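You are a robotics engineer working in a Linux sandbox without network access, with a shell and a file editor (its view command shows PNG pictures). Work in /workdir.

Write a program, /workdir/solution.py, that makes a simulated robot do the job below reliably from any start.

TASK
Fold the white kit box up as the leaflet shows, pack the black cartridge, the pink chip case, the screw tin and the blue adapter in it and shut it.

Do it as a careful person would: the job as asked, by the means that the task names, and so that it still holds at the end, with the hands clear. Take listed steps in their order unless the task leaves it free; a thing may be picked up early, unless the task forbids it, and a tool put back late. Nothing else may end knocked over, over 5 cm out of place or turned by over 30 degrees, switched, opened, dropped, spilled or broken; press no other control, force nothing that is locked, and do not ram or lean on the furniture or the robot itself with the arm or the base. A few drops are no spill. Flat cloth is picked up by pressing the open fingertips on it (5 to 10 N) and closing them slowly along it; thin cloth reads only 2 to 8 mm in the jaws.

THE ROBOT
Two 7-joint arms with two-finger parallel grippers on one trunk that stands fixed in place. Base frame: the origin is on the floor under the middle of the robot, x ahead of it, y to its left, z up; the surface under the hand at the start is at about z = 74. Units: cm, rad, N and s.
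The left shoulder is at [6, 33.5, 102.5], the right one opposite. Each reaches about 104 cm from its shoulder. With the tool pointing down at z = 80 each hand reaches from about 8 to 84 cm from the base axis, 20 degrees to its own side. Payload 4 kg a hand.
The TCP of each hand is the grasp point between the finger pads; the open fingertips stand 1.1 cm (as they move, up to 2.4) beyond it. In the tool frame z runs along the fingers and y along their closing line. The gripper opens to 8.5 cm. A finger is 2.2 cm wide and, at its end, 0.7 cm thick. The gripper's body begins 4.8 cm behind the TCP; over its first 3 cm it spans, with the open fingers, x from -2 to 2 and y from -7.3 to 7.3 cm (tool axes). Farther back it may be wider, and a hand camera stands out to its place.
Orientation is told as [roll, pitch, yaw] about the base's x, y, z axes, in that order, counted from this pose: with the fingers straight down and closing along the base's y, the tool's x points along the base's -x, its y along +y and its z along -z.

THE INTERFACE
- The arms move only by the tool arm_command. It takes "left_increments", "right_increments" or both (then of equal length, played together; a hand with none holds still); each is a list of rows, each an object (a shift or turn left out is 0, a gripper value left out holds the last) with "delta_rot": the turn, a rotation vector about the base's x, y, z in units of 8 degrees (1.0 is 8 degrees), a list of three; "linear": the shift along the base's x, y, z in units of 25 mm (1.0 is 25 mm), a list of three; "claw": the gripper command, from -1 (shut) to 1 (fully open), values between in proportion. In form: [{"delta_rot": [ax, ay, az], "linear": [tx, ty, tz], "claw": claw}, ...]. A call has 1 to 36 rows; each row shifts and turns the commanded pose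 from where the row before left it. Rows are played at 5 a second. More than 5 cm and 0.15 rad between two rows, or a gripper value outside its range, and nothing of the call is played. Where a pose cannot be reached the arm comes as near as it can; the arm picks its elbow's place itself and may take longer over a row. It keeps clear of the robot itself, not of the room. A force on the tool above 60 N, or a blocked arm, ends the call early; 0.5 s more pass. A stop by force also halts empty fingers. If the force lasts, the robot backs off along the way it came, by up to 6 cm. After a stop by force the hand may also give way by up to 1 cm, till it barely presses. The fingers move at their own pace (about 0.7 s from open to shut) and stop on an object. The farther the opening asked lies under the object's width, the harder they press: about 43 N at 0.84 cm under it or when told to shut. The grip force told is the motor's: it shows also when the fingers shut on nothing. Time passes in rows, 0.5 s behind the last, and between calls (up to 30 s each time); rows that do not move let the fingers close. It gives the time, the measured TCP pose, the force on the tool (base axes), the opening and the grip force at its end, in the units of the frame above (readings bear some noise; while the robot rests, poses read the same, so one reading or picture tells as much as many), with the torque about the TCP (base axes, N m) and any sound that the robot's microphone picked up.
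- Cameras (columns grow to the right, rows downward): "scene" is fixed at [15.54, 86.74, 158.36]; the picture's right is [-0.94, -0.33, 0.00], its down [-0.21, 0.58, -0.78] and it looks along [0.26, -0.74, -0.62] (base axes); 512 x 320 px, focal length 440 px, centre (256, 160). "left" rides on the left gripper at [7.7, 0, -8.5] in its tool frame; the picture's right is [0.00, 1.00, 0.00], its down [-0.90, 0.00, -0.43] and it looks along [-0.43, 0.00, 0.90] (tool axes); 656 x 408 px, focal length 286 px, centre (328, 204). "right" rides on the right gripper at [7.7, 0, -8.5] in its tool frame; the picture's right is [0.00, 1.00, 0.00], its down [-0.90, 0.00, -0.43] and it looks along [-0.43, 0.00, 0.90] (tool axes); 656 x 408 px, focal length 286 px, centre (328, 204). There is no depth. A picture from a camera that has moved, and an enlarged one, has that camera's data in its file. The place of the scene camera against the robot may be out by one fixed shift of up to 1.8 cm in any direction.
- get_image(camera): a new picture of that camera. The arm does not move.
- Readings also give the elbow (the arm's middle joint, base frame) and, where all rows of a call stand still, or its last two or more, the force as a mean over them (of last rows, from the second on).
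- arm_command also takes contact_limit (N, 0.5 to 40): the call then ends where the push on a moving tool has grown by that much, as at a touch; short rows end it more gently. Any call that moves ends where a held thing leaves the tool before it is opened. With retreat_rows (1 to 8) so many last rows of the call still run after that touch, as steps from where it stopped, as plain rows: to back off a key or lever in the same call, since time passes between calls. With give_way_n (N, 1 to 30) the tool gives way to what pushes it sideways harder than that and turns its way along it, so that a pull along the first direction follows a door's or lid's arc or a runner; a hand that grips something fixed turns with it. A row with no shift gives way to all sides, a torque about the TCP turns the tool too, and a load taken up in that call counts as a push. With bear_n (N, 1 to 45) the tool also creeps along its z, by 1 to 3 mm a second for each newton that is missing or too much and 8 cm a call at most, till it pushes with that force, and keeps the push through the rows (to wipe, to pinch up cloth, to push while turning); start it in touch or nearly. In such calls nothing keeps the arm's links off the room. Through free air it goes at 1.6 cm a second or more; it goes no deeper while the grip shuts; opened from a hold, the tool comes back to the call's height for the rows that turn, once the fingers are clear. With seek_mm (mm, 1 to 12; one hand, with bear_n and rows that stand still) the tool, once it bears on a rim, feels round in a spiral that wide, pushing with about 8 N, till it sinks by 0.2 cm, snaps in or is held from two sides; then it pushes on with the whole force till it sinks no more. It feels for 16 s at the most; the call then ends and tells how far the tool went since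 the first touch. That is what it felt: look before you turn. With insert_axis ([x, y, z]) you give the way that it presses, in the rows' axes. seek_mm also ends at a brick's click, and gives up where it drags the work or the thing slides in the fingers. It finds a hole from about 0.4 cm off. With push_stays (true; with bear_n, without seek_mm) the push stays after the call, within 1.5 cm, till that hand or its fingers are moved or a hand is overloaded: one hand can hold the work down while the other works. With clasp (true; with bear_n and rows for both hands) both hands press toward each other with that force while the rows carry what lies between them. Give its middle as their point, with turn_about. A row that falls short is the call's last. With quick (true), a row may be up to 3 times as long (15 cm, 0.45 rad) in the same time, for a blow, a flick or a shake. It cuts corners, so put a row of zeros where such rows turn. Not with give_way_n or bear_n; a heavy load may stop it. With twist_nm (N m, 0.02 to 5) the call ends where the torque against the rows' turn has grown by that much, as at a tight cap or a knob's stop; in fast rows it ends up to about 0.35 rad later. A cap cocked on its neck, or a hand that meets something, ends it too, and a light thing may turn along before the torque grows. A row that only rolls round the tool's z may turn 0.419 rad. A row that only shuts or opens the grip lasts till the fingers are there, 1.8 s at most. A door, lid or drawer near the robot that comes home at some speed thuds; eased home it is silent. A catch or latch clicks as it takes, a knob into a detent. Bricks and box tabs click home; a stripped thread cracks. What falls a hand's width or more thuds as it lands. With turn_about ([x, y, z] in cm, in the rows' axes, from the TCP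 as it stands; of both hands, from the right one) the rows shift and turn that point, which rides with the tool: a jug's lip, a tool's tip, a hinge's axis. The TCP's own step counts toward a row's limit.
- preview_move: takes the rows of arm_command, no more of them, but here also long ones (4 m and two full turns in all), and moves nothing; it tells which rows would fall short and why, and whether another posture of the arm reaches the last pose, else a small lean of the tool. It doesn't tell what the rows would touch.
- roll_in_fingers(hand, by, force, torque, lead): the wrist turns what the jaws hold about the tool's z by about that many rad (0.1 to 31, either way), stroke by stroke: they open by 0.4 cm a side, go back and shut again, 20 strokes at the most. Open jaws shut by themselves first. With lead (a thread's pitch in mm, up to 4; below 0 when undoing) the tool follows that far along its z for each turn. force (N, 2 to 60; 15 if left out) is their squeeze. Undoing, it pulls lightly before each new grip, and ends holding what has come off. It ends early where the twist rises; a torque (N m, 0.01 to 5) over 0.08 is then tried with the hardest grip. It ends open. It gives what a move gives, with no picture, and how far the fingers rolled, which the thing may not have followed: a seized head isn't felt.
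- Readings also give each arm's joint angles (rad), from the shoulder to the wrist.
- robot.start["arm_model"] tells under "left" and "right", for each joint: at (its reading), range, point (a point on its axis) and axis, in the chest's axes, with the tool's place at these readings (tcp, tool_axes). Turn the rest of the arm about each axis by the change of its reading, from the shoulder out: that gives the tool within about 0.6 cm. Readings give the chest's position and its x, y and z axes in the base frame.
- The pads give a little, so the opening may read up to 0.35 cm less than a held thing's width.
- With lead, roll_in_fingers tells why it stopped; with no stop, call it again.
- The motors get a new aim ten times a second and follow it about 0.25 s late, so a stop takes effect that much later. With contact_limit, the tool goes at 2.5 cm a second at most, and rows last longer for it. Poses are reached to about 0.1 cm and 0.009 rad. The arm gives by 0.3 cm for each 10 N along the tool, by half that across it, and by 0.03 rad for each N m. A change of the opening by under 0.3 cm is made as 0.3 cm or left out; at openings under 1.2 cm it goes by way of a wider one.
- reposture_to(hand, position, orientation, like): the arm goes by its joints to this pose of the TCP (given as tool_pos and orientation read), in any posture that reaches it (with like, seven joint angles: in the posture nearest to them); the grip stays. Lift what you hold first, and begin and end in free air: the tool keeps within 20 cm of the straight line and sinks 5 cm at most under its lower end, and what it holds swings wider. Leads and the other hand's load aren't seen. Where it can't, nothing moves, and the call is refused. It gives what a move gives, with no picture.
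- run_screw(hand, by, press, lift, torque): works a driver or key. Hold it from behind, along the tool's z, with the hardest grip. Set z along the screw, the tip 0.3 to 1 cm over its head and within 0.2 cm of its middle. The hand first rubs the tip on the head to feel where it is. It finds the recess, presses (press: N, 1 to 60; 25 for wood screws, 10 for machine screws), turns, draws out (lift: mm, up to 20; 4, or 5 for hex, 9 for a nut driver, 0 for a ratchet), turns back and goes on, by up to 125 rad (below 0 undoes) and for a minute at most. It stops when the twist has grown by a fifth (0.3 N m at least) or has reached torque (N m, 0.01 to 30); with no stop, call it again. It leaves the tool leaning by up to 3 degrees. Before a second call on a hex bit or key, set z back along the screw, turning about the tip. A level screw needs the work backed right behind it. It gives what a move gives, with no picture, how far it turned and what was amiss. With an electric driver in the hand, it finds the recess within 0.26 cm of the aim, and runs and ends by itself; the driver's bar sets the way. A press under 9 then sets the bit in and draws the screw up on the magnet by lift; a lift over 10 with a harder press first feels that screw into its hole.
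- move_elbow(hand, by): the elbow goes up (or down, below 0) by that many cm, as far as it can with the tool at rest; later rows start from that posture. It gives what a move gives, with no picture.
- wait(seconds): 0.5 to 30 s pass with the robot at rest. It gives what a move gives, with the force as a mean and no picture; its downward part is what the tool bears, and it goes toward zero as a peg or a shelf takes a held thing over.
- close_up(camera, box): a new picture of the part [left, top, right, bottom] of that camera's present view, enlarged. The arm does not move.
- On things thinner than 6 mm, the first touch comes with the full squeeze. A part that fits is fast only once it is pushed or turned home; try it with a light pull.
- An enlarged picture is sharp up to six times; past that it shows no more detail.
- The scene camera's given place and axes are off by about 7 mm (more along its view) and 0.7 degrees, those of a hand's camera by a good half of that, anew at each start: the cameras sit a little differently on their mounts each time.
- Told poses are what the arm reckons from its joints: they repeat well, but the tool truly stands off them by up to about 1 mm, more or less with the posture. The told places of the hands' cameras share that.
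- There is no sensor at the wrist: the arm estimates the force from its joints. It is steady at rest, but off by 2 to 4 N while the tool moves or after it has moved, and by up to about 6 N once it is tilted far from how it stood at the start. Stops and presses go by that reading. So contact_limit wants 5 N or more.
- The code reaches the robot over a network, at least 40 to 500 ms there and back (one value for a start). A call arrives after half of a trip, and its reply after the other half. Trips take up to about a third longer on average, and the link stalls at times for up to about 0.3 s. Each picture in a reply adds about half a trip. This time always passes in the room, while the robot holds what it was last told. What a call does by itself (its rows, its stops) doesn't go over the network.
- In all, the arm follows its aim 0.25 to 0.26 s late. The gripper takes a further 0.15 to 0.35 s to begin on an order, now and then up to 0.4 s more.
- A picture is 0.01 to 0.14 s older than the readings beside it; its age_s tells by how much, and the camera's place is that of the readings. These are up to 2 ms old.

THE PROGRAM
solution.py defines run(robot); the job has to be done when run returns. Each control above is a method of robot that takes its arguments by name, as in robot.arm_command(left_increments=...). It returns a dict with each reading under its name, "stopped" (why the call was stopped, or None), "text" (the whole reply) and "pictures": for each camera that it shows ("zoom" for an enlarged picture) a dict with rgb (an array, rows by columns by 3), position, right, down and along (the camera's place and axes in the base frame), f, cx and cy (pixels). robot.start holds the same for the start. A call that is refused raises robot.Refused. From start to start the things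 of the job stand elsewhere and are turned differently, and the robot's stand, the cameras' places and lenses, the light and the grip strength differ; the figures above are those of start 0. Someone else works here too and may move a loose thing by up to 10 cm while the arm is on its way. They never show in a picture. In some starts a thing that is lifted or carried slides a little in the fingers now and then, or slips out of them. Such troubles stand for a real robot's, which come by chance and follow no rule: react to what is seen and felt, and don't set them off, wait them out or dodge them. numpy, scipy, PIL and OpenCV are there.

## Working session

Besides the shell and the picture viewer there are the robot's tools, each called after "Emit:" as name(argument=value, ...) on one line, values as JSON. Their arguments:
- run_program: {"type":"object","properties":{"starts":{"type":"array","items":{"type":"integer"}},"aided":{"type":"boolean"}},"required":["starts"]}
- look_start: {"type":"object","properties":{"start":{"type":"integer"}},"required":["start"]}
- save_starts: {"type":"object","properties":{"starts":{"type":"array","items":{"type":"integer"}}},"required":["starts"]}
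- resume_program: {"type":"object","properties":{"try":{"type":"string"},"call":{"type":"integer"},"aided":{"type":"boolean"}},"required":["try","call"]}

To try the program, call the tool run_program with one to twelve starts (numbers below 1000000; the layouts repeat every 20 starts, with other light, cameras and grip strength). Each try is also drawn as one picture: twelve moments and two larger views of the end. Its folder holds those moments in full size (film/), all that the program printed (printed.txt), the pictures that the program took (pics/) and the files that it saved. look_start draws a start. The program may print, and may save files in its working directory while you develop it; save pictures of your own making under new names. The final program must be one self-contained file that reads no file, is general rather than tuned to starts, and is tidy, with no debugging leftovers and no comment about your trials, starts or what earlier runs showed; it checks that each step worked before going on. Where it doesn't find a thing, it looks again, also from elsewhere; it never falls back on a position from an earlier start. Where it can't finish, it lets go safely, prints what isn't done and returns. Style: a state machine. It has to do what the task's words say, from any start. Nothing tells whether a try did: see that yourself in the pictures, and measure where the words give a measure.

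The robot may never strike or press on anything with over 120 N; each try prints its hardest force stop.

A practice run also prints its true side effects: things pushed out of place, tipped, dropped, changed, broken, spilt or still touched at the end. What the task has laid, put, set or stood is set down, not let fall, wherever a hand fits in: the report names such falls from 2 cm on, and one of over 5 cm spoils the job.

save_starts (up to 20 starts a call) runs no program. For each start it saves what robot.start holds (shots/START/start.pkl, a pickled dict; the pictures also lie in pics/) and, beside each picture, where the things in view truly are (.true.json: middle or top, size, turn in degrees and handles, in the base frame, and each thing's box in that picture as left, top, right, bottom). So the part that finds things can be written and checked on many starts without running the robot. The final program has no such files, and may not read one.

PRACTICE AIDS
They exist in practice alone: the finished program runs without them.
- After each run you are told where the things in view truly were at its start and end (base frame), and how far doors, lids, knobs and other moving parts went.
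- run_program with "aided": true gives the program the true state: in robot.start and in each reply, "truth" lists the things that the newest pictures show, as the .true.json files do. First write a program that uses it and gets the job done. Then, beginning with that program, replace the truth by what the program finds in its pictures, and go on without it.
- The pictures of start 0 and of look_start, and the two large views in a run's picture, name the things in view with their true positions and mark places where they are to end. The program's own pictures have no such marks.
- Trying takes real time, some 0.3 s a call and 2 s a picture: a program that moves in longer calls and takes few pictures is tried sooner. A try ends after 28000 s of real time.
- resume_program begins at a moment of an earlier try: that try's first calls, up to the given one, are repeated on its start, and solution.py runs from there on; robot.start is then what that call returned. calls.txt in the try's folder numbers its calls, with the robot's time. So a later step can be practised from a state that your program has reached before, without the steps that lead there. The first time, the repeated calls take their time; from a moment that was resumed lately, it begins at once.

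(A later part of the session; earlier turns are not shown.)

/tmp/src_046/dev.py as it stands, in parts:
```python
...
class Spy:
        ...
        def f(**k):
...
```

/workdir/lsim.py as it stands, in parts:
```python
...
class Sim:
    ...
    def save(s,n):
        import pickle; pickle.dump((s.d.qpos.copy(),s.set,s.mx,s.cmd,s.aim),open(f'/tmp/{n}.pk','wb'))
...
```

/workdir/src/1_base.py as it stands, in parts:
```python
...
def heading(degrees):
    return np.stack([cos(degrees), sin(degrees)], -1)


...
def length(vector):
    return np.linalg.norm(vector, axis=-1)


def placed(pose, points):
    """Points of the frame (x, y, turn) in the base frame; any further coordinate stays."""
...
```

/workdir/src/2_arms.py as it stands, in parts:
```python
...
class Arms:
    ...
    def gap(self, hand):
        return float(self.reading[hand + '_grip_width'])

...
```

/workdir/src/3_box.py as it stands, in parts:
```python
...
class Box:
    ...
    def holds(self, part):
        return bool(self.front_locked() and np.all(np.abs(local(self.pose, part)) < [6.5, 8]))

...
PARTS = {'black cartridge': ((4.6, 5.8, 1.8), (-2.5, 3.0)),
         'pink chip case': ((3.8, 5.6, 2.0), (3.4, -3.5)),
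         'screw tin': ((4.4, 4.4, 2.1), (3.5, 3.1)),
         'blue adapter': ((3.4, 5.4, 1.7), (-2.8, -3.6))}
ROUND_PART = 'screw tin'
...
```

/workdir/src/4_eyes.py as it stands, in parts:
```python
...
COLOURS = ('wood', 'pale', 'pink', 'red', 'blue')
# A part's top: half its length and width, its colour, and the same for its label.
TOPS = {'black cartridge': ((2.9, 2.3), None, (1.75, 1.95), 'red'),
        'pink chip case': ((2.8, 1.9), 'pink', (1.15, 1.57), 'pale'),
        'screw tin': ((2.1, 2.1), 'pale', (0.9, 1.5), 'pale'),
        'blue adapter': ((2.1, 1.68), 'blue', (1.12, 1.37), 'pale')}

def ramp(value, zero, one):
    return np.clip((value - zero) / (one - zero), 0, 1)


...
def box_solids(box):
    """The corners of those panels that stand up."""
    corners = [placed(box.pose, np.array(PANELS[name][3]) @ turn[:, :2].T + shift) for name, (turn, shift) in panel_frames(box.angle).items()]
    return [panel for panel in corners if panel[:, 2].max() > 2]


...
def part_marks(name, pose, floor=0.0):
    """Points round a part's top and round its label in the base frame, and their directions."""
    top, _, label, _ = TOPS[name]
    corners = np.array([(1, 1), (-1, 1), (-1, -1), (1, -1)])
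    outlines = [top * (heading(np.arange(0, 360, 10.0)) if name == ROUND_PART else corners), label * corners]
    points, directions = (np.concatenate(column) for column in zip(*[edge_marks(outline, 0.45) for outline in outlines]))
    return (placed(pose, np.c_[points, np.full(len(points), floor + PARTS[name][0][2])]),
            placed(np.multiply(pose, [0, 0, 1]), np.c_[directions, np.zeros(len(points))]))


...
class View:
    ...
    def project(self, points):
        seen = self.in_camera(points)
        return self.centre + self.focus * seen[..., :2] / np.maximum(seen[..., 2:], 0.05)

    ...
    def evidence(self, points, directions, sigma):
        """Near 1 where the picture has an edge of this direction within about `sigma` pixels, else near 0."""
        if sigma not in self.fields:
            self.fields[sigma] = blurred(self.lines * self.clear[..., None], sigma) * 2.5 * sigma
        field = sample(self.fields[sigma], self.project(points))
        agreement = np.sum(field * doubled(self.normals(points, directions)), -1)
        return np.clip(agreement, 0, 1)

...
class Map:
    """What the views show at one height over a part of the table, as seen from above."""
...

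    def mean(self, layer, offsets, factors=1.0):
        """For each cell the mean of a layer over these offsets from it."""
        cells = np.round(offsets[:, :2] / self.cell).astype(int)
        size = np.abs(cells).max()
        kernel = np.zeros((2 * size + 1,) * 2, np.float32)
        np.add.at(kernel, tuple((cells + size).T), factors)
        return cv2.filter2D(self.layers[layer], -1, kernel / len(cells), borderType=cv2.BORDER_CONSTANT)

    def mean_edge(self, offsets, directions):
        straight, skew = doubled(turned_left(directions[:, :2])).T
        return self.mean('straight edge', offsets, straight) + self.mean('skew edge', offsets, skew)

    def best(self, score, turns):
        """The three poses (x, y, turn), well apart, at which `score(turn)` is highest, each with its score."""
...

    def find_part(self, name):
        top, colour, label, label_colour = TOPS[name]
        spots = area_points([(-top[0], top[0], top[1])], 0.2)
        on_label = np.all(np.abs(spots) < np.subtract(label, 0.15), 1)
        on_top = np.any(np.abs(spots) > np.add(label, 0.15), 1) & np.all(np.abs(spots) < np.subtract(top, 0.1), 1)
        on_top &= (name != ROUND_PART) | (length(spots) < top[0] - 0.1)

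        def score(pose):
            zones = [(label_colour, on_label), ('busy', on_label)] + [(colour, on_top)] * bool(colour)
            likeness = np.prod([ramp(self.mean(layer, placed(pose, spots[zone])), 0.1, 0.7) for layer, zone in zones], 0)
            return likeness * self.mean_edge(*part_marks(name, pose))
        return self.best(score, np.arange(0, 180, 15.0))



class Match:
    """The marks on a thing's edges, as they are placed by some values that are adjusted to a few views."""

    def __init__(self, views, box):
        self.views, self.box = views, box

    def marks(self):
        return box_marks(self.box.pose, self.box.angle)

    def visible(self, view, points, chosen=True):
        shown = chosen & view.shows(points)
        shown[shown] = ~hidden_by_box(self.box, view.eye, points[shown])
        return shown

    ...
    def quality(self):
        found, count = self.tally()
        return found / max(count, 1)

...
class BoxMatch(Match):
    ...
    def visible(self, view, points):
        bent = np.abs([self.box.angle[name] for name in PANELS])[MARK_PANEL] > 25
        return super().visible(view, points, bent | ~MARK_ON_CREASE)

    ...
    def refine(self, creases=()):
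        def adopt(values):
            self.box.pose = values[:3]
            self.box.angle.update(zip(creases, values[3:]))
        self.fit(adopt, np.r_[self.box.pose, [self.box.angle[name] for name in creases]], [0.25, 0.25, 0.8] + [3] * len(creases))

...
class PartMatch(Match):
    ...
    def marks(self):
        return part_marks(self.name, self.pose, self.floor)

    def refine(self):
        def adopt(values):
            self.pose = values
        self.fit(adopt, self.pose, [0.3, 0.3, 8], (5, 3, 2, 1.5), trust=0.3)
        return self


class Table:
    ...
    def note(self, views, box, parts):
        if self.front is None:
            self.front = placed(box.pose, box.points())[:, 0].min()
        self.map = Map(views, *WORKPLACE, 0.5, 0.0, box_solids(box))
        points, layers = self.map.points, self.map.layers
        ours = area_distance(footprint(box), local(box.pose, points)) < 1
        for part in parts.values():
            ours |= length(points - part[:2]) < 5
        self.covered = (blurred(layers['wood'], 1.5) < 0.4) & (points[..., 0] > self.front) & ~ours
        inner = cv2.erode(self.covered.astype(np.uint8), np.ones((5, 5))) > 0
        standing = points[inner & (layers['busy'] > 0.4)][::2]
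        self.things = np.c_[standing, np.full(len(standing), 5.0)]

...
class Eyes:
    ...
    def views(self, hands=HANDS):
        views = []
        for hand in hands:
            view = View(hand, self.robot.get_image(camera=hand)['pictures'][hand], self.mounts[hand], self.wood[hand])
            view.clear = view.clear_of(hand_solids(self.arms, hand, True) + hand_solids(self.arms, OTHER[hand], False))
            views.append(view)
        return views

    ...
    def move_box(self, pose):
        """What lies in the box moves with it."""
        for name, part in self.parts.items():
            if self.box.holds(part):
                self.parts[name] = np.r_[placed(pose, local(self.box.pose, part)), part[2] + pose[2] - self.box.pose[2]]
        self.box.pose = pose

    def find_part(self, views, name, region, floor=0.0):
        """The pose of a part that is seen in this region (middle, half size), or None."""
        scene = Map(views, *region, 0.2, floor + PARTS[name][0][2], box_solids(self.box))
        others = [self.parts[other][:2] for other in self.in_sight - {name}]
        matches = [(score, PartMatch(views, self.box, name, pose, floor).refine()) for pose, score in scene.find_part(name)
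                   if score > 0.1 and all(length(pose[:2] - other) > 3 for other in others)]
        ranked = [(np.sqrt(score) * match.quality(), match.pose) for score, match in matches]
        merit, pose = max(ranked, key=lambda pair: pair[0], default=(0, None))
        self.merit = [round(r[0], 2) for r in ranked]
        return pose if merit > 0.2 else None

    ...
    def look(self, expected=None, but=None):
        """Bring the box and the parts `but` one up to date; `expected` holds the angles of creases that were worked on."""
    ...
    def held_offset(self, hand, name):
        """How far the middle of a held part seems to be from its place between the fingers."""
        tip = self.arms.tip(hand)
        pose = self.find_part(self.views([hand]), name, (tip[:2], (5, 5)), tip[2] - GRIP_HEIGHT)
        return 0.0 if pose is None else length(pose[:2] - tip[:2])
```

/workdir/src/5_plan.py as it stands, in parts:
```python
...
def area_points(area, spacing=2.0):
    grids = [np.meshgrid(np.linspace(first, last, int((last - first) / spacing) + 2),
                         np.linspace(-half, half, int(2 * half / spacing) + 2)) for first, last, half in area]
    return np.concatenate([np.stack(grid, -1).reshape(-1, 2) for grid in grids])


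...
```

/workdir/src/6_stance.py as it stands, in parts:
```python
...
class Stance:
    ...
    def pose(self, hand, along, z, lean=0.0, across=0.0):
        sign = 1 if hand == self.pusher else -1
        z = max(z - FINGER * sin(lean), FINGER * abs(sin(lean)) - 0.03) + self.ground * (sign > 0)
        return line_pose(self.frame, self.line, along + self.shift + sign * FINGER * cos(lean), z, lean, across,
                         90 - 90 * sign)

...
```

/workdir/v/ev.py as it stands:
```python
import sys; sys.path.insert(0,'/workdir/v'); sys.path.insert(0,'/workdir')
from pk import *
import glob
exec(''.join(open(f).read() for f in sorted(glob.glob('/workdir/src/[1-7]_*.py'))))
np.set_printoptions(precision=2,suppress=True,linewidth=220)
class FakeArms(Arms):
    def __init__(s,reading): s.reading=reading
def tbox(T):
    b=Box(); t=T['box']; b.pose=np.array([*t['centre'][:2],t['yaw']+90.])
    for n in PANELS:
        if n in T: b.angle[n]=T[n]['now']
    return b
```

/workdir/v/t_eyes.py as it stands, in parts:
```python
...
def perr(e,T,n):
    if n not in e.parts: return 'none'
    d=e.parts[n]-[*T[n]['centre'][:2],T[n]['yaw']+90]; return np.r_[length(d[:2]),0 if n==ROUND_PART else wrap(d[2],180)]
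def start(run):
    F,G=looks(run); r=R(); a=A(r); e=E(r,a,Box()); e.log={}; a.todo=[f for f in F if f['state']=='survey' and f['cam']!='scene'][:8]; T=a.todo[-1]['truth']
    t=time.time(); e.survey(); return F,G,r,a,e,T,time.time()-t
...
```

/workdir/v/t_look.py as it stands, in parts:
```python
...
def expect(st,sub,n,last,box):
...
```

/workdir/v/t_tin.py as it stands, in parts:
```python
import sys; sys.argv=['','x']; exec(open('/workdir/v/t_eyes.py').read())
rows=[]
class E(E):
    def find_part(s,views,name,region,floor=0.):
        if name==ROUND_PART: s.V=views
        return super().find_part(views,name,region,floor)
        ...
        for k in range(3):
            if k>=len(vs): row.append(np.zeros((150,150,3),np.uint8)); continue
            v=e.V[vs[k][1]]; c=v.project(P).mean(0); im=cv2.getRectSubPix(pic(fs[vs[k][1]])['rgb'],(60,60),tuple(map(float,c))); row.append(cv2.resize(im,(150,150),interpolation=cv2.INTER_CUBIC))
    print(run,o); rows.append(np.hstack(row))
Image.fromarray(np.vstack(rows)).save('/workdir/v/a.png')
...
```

View /workdir/v/a.png

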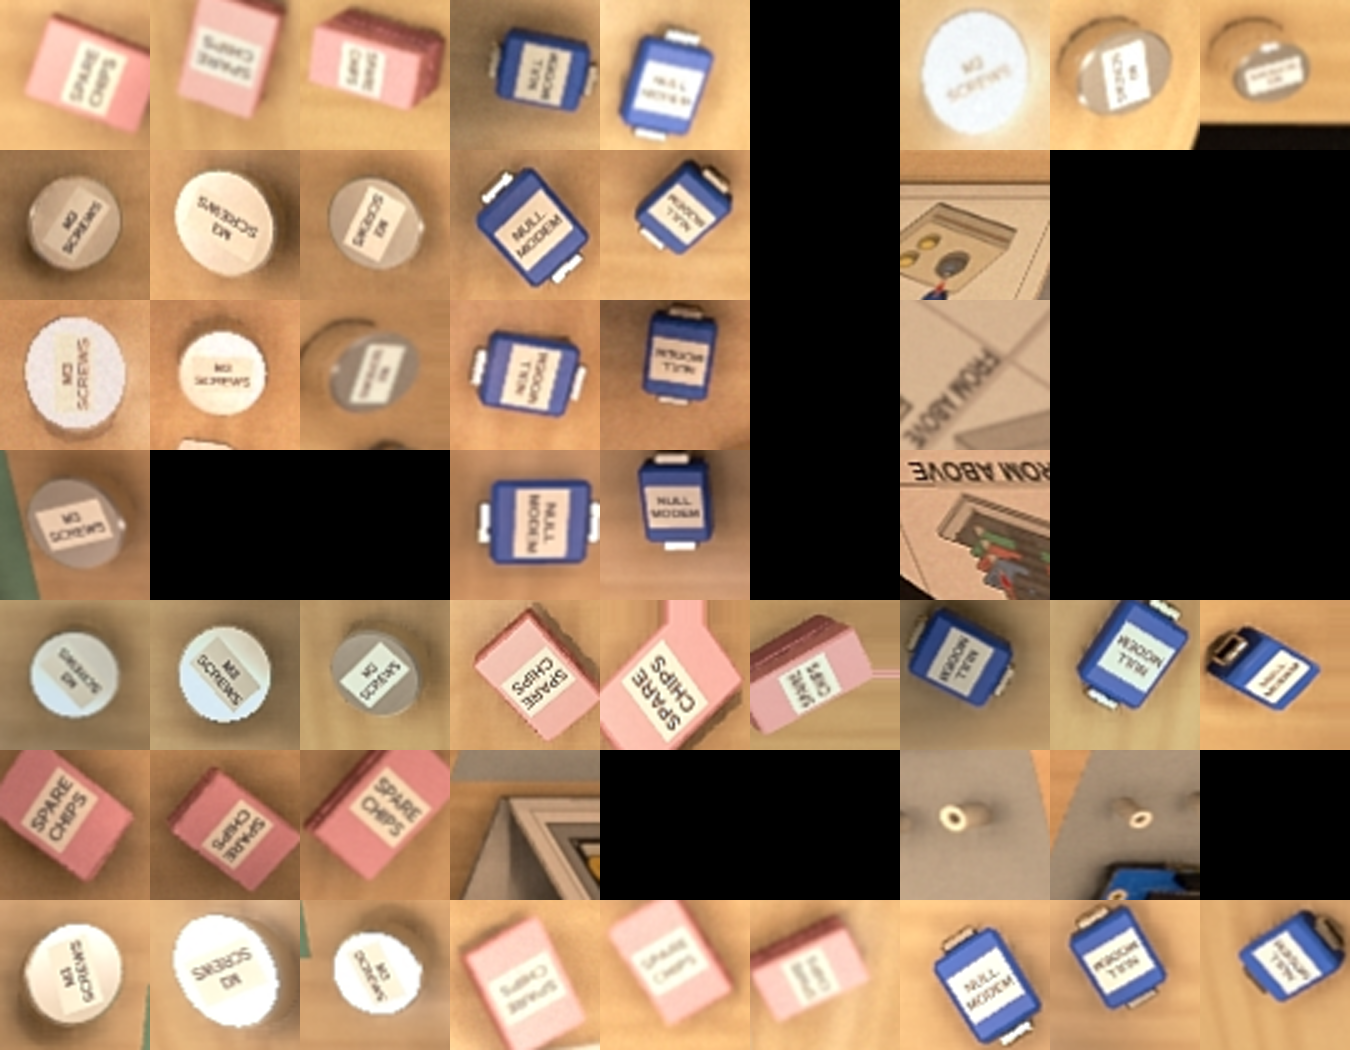

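```bash
cd /workdir && python3 - <<'E'
p='/workdir/src/4_eyes.py'; s=open(p).read()
a=s.index("    def find_part(self, name):"); b=s.index("class Match:")
s=s[:a]+'''    def find_part(self, name):
        if name == ROUND_PART:
            return self.find_tin()
        top, colour, label, label_colour = TOPS[name]
        spots = area_points([(-top[0], top[0], top[1])], 0.2)
        on_label = np.all(np.abs(spots) < np.subtract(label, 0.15), 1)
        on_top = np.any(np.abs(spots) > np.add(label, 0.15), 1) & np.all(np.abs(spots) < np.subtract(top, 0.1), 1)
        zones = [(label_colour, on_label), ('busy', on_label)] + [(colour, on_top)] * bool(colour)

        def score(pose):
            likeness = np.prod([ramp(self.mean(layer, placed(pose, spots[zone])), 0.1, 0.7) for layer, zone in zones], 0)
            return likeness * self.mean_edge(*part_marks(name, pose))
        return self.best(score, np.arange(0, 180, 15.0))

    def find_tin(self):
        """The tin mirrors the room, so it is known by its round rim, with print inside it and calm round about."""
        ring = heading(np.arange(0, 360, 10.0))
        coloured = sum(self.mean(colour, 1.8 * ring) for colour in ('pink', 'red', 'blue'))
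        likeness = (ramp(self.mean('busy', 0.5 * ring), 0.1, 0.5) * ramp(coloured, 0.5, 0.2)
                    * ramp(self.mean('busy', 3.2 * ring), 1.0, 0.5) * ramp(self.mean('wood', 3.4 * ring), -0.6, 0.4))
        return self.best(lambda pose: likeness * self.mean_edge(*part_marks(ROUND_PART, pose)), [0.0])


'''+s[b:]
s=s.replace("        'screw tin': ((2.1, 2.1), 'pale', (0.9, 1.5), 'pale'),\n","")
s=s.replace("# A part's top: half","TIN_RIM = 2.1 * heading(np.arange(0, 360, 10.0))\n# The other parts' tops: half")
s=s.replace('''    top, _, label, _ = TOPS[name]
    corners = np.array([(1, 1), (-1, 1), (-1, -1), (1, -1)])
    outlines = [top * (heading(np.arange(0, 360, 10.0)) if name == ROUND_PART else corners), label * corners]
''','''    corners = np.array([(1, 1), (-1, 1), (-1, -1), (1, -1)])
    outlines = [TIN_RIM] if name == ROUND_PART else [half * corners for half in TOPS[name][::2]]
''')
s=s.replace("np.ones((5, 5))) > 0","np.ones((7, 7))) > 0")
open(p,'w').write(s)
E
sed -i '$d' v/t_tin.py; sed -i "s/for run in \[.*/for run in [d.split('\/')[-1] for d in sorted(glob.glob('\/workdir\/runs\/046*')+glob.glob('\/workdir\/runs\/051*'))]:/; s/print(run,o); rows/print(run,T[ROUND_PART]['centre'],o); rows/; s/(150,150/(90,90/g" v/t_tin.py; python3 v/t_tin.py
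```

```text
046_start1 [49.2, -18.5, 75.0]  [ 49. -18.] 0.90 q0.79 | [ 54. -36.] 0.65 q0.36 | [ 43. -34.] 0.50 q0.12 |
046_start12 [64.7, -28.9, 75.0]  [ 65. -29.] 0.92 q0.78 | [ 49. -42.] 0.54 q0.37 | [ 64. -14.] 0.50 q0.26 |
046_start14 [65.4, -38.7, 75.0]  [ 66. -39.] 0.82 q0.89 | [ 59. -30.] 0.63 q0.25 | [ 43. -44.] 0.45 q0.33 |
046_start3 [61.7, -18.1, 75.0]  [ 62. -18.] 0.90 q0.86 | [ 49. -42.] 0.55 q0.33 | [ 38. -23.] 0.54 q0.29 |
046_start4 [61.4, -12.4, 75.0]  [ 61. -12.] 0.81 q0.82 | [ 49. -31.] 0.74 q0.32 | [ 37. -30.] 0.54 q0.23 |
046_start5 [51.4, -25.5, 75.0]  [ 51. -26.] 0.92 q0.91 | [ 44. -27.] 0.52 q0.26 | [ 49. -42.] 0.48 q0.35 |
046_start8 [62.7, -30.9, 75.0]  [ 63. -31.] 0.91 q0.90 | [ 60. -48.] 0.47 q0.34 | [ 47. -34.] 0.45 q0.30 |
046_start9 [51.9, -35.4, 75.0]  [ 52. -35.] 0.80 q0.86 | [ 29. -33.] 0.59 q0.24 | [ 33. -44.] 0.46 q0.34 |
051_start1 [49.2, -18.5, 75.0]  [ 49. -18.] 0.89 q0.79 | [ 55. -36.] 0.65 q0.36 | [ 43. -22.] 0.50 q0.25 |
051_start10 [37.0, -34.5, 75.0]  [ 37. -35.] 0.82 q0.88 | [ 42. -27.] 0.57 q0.22 | [ 32. -44.] 0.46 q0.31 |
051_start11 [25.6, -18.6, 75.0]  [ 26. -18.] 0.63 q0.71 | [ 44. -36.] 0.61 q0.23 | [ 33. -35.] 0.53 q0.14 |
051_start14 [65.4, -38.7, 75.0]  [ 66. -39.] 0.83 q0.89 | [ 59. -30.] 0.63 q0.26 | [ 42. -44.] 0.45 q0.28 |
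051_start5 [51.4, -25.5, 75.0]  [ 51. -26.] 0.92 q0.90 | [ 44. -27.] 0.54 q0.28 | [ 49. -42.] 0.49 q0.34 |
051_start7 [58.4, -27.1, 75.0]  [ 58. -27.] 0.90 q0.89 | [ 45. -26.] 0.54 q0.33 | [ 60. -42.] 0.51 q0.35 |
051_start8 [62.7, -30.9, 75.0]  [ 63. -31.] 0.91 q0.90 | [ 60. -48.] 0.46 q0.32 | [ 47. -34.] 0.45 q0.29 |
051_start9 [51.9, -35.4, 75.0]  [ 52. -35.] 0.82 q0.87 | [ 29. -33.] 0.58 q0.24 | [ 33. -44.] 0.46 q0.33 |
```

```bash
cd /workdir && sed -i 's/return pose if merit > 0.2 else None/return pose if merit > 0.33 else None/' src/4_eyes.py && cat >> v/t_eyes.py <<'E'
if sys.argv[1]=='run':
  for run in sys.argv[2].split(','):
    run=run if '_' in run else '051_start'+run
    F,G,r,a,e,T,t=start(run); held=None; worst={n:0 for n in PARTS}; aims=[]; holds=[]; slow=0
    for fs,st,sub,n,last in G:
        r.q={f['cam']:f for f in fs}; a.reading=fs[0]['reading']; T=fs[-1]['truth']; h=fs[0]['cam']; e.log={}
        holding=a.reading[h+'_grip_force']>10 and a.gap(h)>2
        if held and not holding: e.parts[held]=np.r_[T[held]['centre'][:2],T[held]['yaw']+90]+[.2,.2,1]; held=None
        t=time.time()
        try:
            if holding:
                first=not held; held=sub; o=e.held_offset(h,sub); holds.append(f"{sub[:2]}{o:.2f}/{max(e.log[sub][0],default=0):.2f}/z{T[sub]['centre'][2]-74-PARTS[sub][0][2]/2:.1f}"); e.log={}
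                if first: continue
            p=e.box.pose.copy(); ex=expect(st,sub,n,last,e.box); q=e.box.pose; e.box.pose=p; e.move_box(q); e.look(ex,held)
        except Trouble as x: print('  LOST',fs[0]['i'],st,x); b=tbox(T); e.box.pose=b.pose; continue
        slow=max(slow,time.time()-t)
        if st in('pack a part','move a part aside') and n==0: aims.append(f"{sub[:2]}{perr(e,T,sub)}{max(e.log.get(sub,[[]])[0],default=0):.2f}")
        for k,lg in e.log.items():
            er=perr(e,T,k); live=any(k in f['live'] for f in fs)
            if len(lg)>1 or live and (er[0]>.45 or abs(er[1])>4): print('  ',fs[0]['i'],st[:10],k,er,[np.array(x) for x in lg])
    print(run,'slowest',round(slow,1),'\n aims',*aims,'\n holds',*holds)
E
(python3 v/t_eyes.py run 10,1,5 > /tmp/a.txt 2>&1 &  python3 v/t_eyes.py run 14,9,11 > /tmp/b.txt 2>&1; wait); cat /tmp/a.txt /tmp/b.txt | sed 's/array//g'
```

```text
   80 pack a par blue adapter [0.11 0.36] [([0.18]), ([0.18])]
   88 pack a par pink chip case [ 0.09 -0.12] [([], dtype=float64), ([], dtype=float64)]
051_start10 slowest 5.6 
 aims bl[0.19 0.9 ]0.60 pi[ 0.27 -0.44]0.61 sc[0.14 0.  ]0.79 bl[0.12 0.15]0.56 
 holds bl0.00/0.23/z0.0 bl0.00/0.19/z1.0 bl0.00/0.14/z5.1 pi0.00/0.22/z0.0 pi0.00/0.16/z1.0 pi0.00/0.00/z5.2 sc0.15/0.57/z0.0 sc0.24/0.54/z0.9 sc0.00/0.03/z5.2 bl0.00/0.17/z-0.1 bl0.00/0.21/z0.9 bl0.00/0.26/z5.2
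   14 fold a sid pink chip case [ 0.05 -0.28] [([0.22]), ([0.22])]
   37 move a par blue adapter [ 0.46 -0.39] [([0.44])]
   73 pack a par black cartridge [ 0.11 -1.34] [([0.2]), ([0.21])]
   75 pack a par black cartridge [ 0.16 -1.31] [([0.28]), ([0.3])]
   86 pack a par black cartridge [ 0.46 -2.64] [([0.43])]
   86 pack a par pink chip case [ 0.32 -1.33] [([], dtype=float64), ([], dtype=float64)]
051_start1 slowest 5.5 
 aims sc[0.22 0.  ]0.78 bl[0.15 0.39]0.56 pi[ 0.11 -0.53]0.65 sc[0.18 0.  ]0.87 bl[ 0.14 -1.27]0.54 
 holds sc0.00/0.16/z-0.1 bl0.00/0.25/z0.0 bl0.00/0.23/z2.6 bl0.00/0.12/z5.2 pi0.00/0.28/z0.0 pi0.00/0.18/z1.0 pi0.00/0.00/z5.2 sc0.52/0.61/z-0.1 sc0.00/0.19/z0.9 sc0.00/0.07/z5.2 bl0.00/0.15/z0.1 bl0.00/0.17/z0.9 bl0.00/0.17/z5.2
   32 fold ears pink chip case [0.11 0.49] [([0.32]), ([0.32])]
   61 raise the  black cartridge [0.04 0.26] [([0.29]), ([0.49, 0.08])]
   64 recover black cartridge [ 0.13 -0.18] [([0.16]), ([0.61])]
   73 pack a par black cartridge [0.31 0.14] [([0.26]), ([0.36])]
   84 pack a par pink chip case [ 0.22 -0.68] [([], dtype=float64), ([], dtype=float64)]
051_start5 slowest 5.9 
 aims bl[0.13 0.15]0.56 bl[0.21 0.42]0.53 bl[ 0.2  -0.56]0.54 pi[0.15 0.48]0.66 sc[0.2 0. ]0.93 bl[ 0.24 -0.3 ]0.60 
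 holds bl0.00/0.23/z-0.1 bl0.00/0.24/z0.0 bl0.00/0.23/z1.0 bl0.00/0.09/z5.2 pi0.00/0.14/z0.0 pi0.00/0.32/z1.0 pi0.00/0.00/z5.2 sc0.00/0.33/z0.0 sc0.30/0.58/z2.7 sc0.00/0.08/z5.2 bl0.00/0.19/z-0.1 bl0.00/0.24/z0.9 bl0.00/0.26/z5.2
   19 fold a sid blue adapter [ 0.24 -0.57] [([0.29]), ([0.29])]
   33 fold ears pink chip case [ 0.55 -1.17] [([0.36])]
   34 fold ears black cartridge [ 0.35 -5.16] [([0.31]), ([0.47])]
   50 fold a win black cartridge [ 0.49 -1.01] [([0.37])]
   50 fold a win blue adapter [0.08 3.04] [([0.19]), ([0.4])]
   55 fold a win blue adapter [0.11 1.43] [([0.22]), ([0.41])]
   60 fold a win blue adapter [0.12 0.56] [([0.21]), ([0.4])]
   84 pack a par blue adapter [ 0.08 -0.66] [([0.32]), ([0.32])]
   92 pack a par pink chip case [ 0.16 -0.48] [([], dtype=float64), ([], dtype=float64)]
051_start14 slowest 6.3 
 aims bl[ 0.31 -1.01]0.52 pi[ 0.26 -0.95]0.66 sc[0.39 0.  ]0.80 bl[ 0.2 -0.4]0.55 
 holds bl0.00/0.13/z0.0 bl0.00/0.15/z2.7 bl0.00/0.14/z5.1 pi0.00/0.24/z0.0 pi0.00/0.26/z1.0 pi0.00/0.00/z5.1 sc0.59/0.52/z-0.1 sc0.55/0.51/z0.9 sc0.00/0.01/z5.2 bl0.00/0.24/z-0.1 bl0.00/0.19/z1.1 bl0.00/0.06/z5.2
   26 fold ears screw tin [0.12 0.  ] [([0.22, 0.04]), ([0.65, 0.09, 0.02])]
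   36 roll the f blue adapter [ 0.02 -0.49] [([0.28]), ([0.45])]
   74 pack a par black cartridge [0.28 0.12] [([0.29]), ([0.35])]
   87 pack a par pink chip case [0.16 0.07] [([], dtype=float64), ([], dtype=float64)]
051_start9 slowest 5.7 
 aims bl[0.15 0.24]0.67 pi[0.21 0.2 ]0.68 pi[0.07 0.18]0.71 sc[0.16 0.  ]0.93 bl[ 0.16 -0.46]0.58 
 holds bl0.00/0.19/z0.0 bl0.00/0.26/z0.9 bl0.00/0.14/z5.1 pi0.00/0.21/z0.0 pi0.00/0.31/z0.0 pi0.00/0.30/z1.0 pi0.00/0.00/z5.2 sc0.00/0.20/z0.0 sc0.29/0.40/z0.9 sc0.00/0.04/z5.2 bl0.00/0.28/z-0.1 bl0.00/0.18/z0.9 bl0.00/0.13/z5.2
   12 move a par screw tin [0.47 0.  ] [([0.79, 0.05])]
   14 move a par screw tin [0.52 0.  ] [([0.69, 0.01])]
   32 fold ears pink chip case [ 0.12 -0.24] [([0.32]), ([0.32])]
   56 fold a win blue adapter [ 0.2  -0.53] [([0.22]), ([0.22])]
   75 pack a par black cartridge [0.11 0.69] [([0.32]), ([0.26])]
   76 pack a par blue adapter [ 0.28 -0.87] [([0.33]), ([0.33])]
   81 pack a par pink chip case [ 0.22 -2.12] [([0.15]), ([0.51, 0.07])]
   86 pack a par pink chip case [0.14 0.25] [([], dtype=float64), ([], dtype=float64)]
051_start11 slowest 5.8 
 aims bl[ 0.2  -0.67]0.48 bl[0.18 0.27]0.61 pi[0.17 0.27]0.66 sc[0.11 0.  ]0.83 bl[ 0.02 -1.52]0.51 
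 holds bl0.00/0.12/z0.1 bl0.00/0.25/z0.0 bl0.00/0.24/z2.6 bl0.00/0.14/z5.1 pi0.00/0.15/z0.0 pi0.00/0.21/z1.0 pi0.00/0.00/z5.2 sc0.08/0.56/z0.0 sc0.00/0.32/z0.9 sc0.00/0.04/z5.2 bl0.00/0.10/z0.1 bl0.00/0.18/z1.1 bl0.00/0.21/z5.2
```

```bash
cd /workdir && python3 - <<'E'
p='/workdir/src/4_eyes.py'; s=open(p).read()
a=s.index("    def mean(self, layer"); b=s.index("    def mean_edge(")
s=s[:a]+'''    def mean(self, layer, offsets, factors=1.0):
        """For each cell the mean of a layer over these offsets from it, as far as they are seen."""
        cells = np.round(offsets[:, :2] / self.cell).astype(int)
        size = np.abs(cells).max()

        def total(image, weights):
            kernel = np.zeros((2 * size + 1,) * 2, np.float32)
            np.add.at(kernel, tuple((cells + size).T), weights)
            return cv2.filter2D(image, -1, kernel, borderType=cv2.BORDER_CONSTANT)
        return total(self.layers[layer], factors) / np.maximum(total(self.layers['seen'], 1.0), 0.5 * len(cells))

'''+s[b:]
s=s.replace("floor + PARTS[name][0][2], box_solids(self.box))","floor + PARTS[name][0][2], box_solids(self.box) * (floor < 1))")
open(p,'w').write(s)
E
cat > v/t_p.py <<'E'
import sys; sys.argv=['','x']; exec(open('/workdir/v/t_eyes.py').read())
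ims=[]
for run in ('051_start10','051_start14'):
  F,G,r,a,e,T,t=start(run)
  for fs,st,sub,n,last in G:
    if st=='pack a part' and n in ((0,1) if run[-1]=='0' else (0,2)):
        f=fs[0]; r.q={f['cam']:f}; a.reading=f['reading']; v=e.views()[0]; T=f['truth']; e.box=tbox(T); fl=T[sub]['centre'][2]-74-PARTS[sub][0][2]/2; e.in_sight=set()
        p0=np.r_[T[sub]['centre'][:2],T[sub]['yaw']+90]; p,s=Map([v],p0[:2],(5,5),.2,fl+PARTS[sub][0][2]).find_part(sub)[0]
        m=PartMatch([v],e.box,sub,p,fl).refine(); P,D=m.marks(); sh=m.visible(v,P); ev=v.evidence(P[sh],D[sh],1.5)
        c=v.project(P).mean(0).round().astype(int); im=cv2.resize((pic(f)['rgb']*(.6+.4*v.clear[...,None])).astype(np.uint8),None,fx=2,fy=2,interpolation=cv2.INTER_CUBIC)
        for q,w in zip(v.project(P[sh]),ev): cv2.circle(im,tuple(np.round((q*2+.5)*8).astype(int)),12,(0,255,0) if w>.3 else (255,0,255),-1,cv2.LINE_AA,3)
        im=cv2.getRectSubPix(im,(400,380),tuple(map(float,2*c))); cv2.putText(im,f"{s:.2f} q{m.quality():.2f} e{length(m.pose[:2]-p0[:2]):.2f}",(5,20),0,.7,(0,255,255),2); ims.append(im)
Image.fromarray(np.vstack([np.hstack(ims[i:i+4]) for i in range(0,16,4)])).save('/workdir/v/a.png')
E
python3 v/t_p.py
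```

```text
(no output)
```

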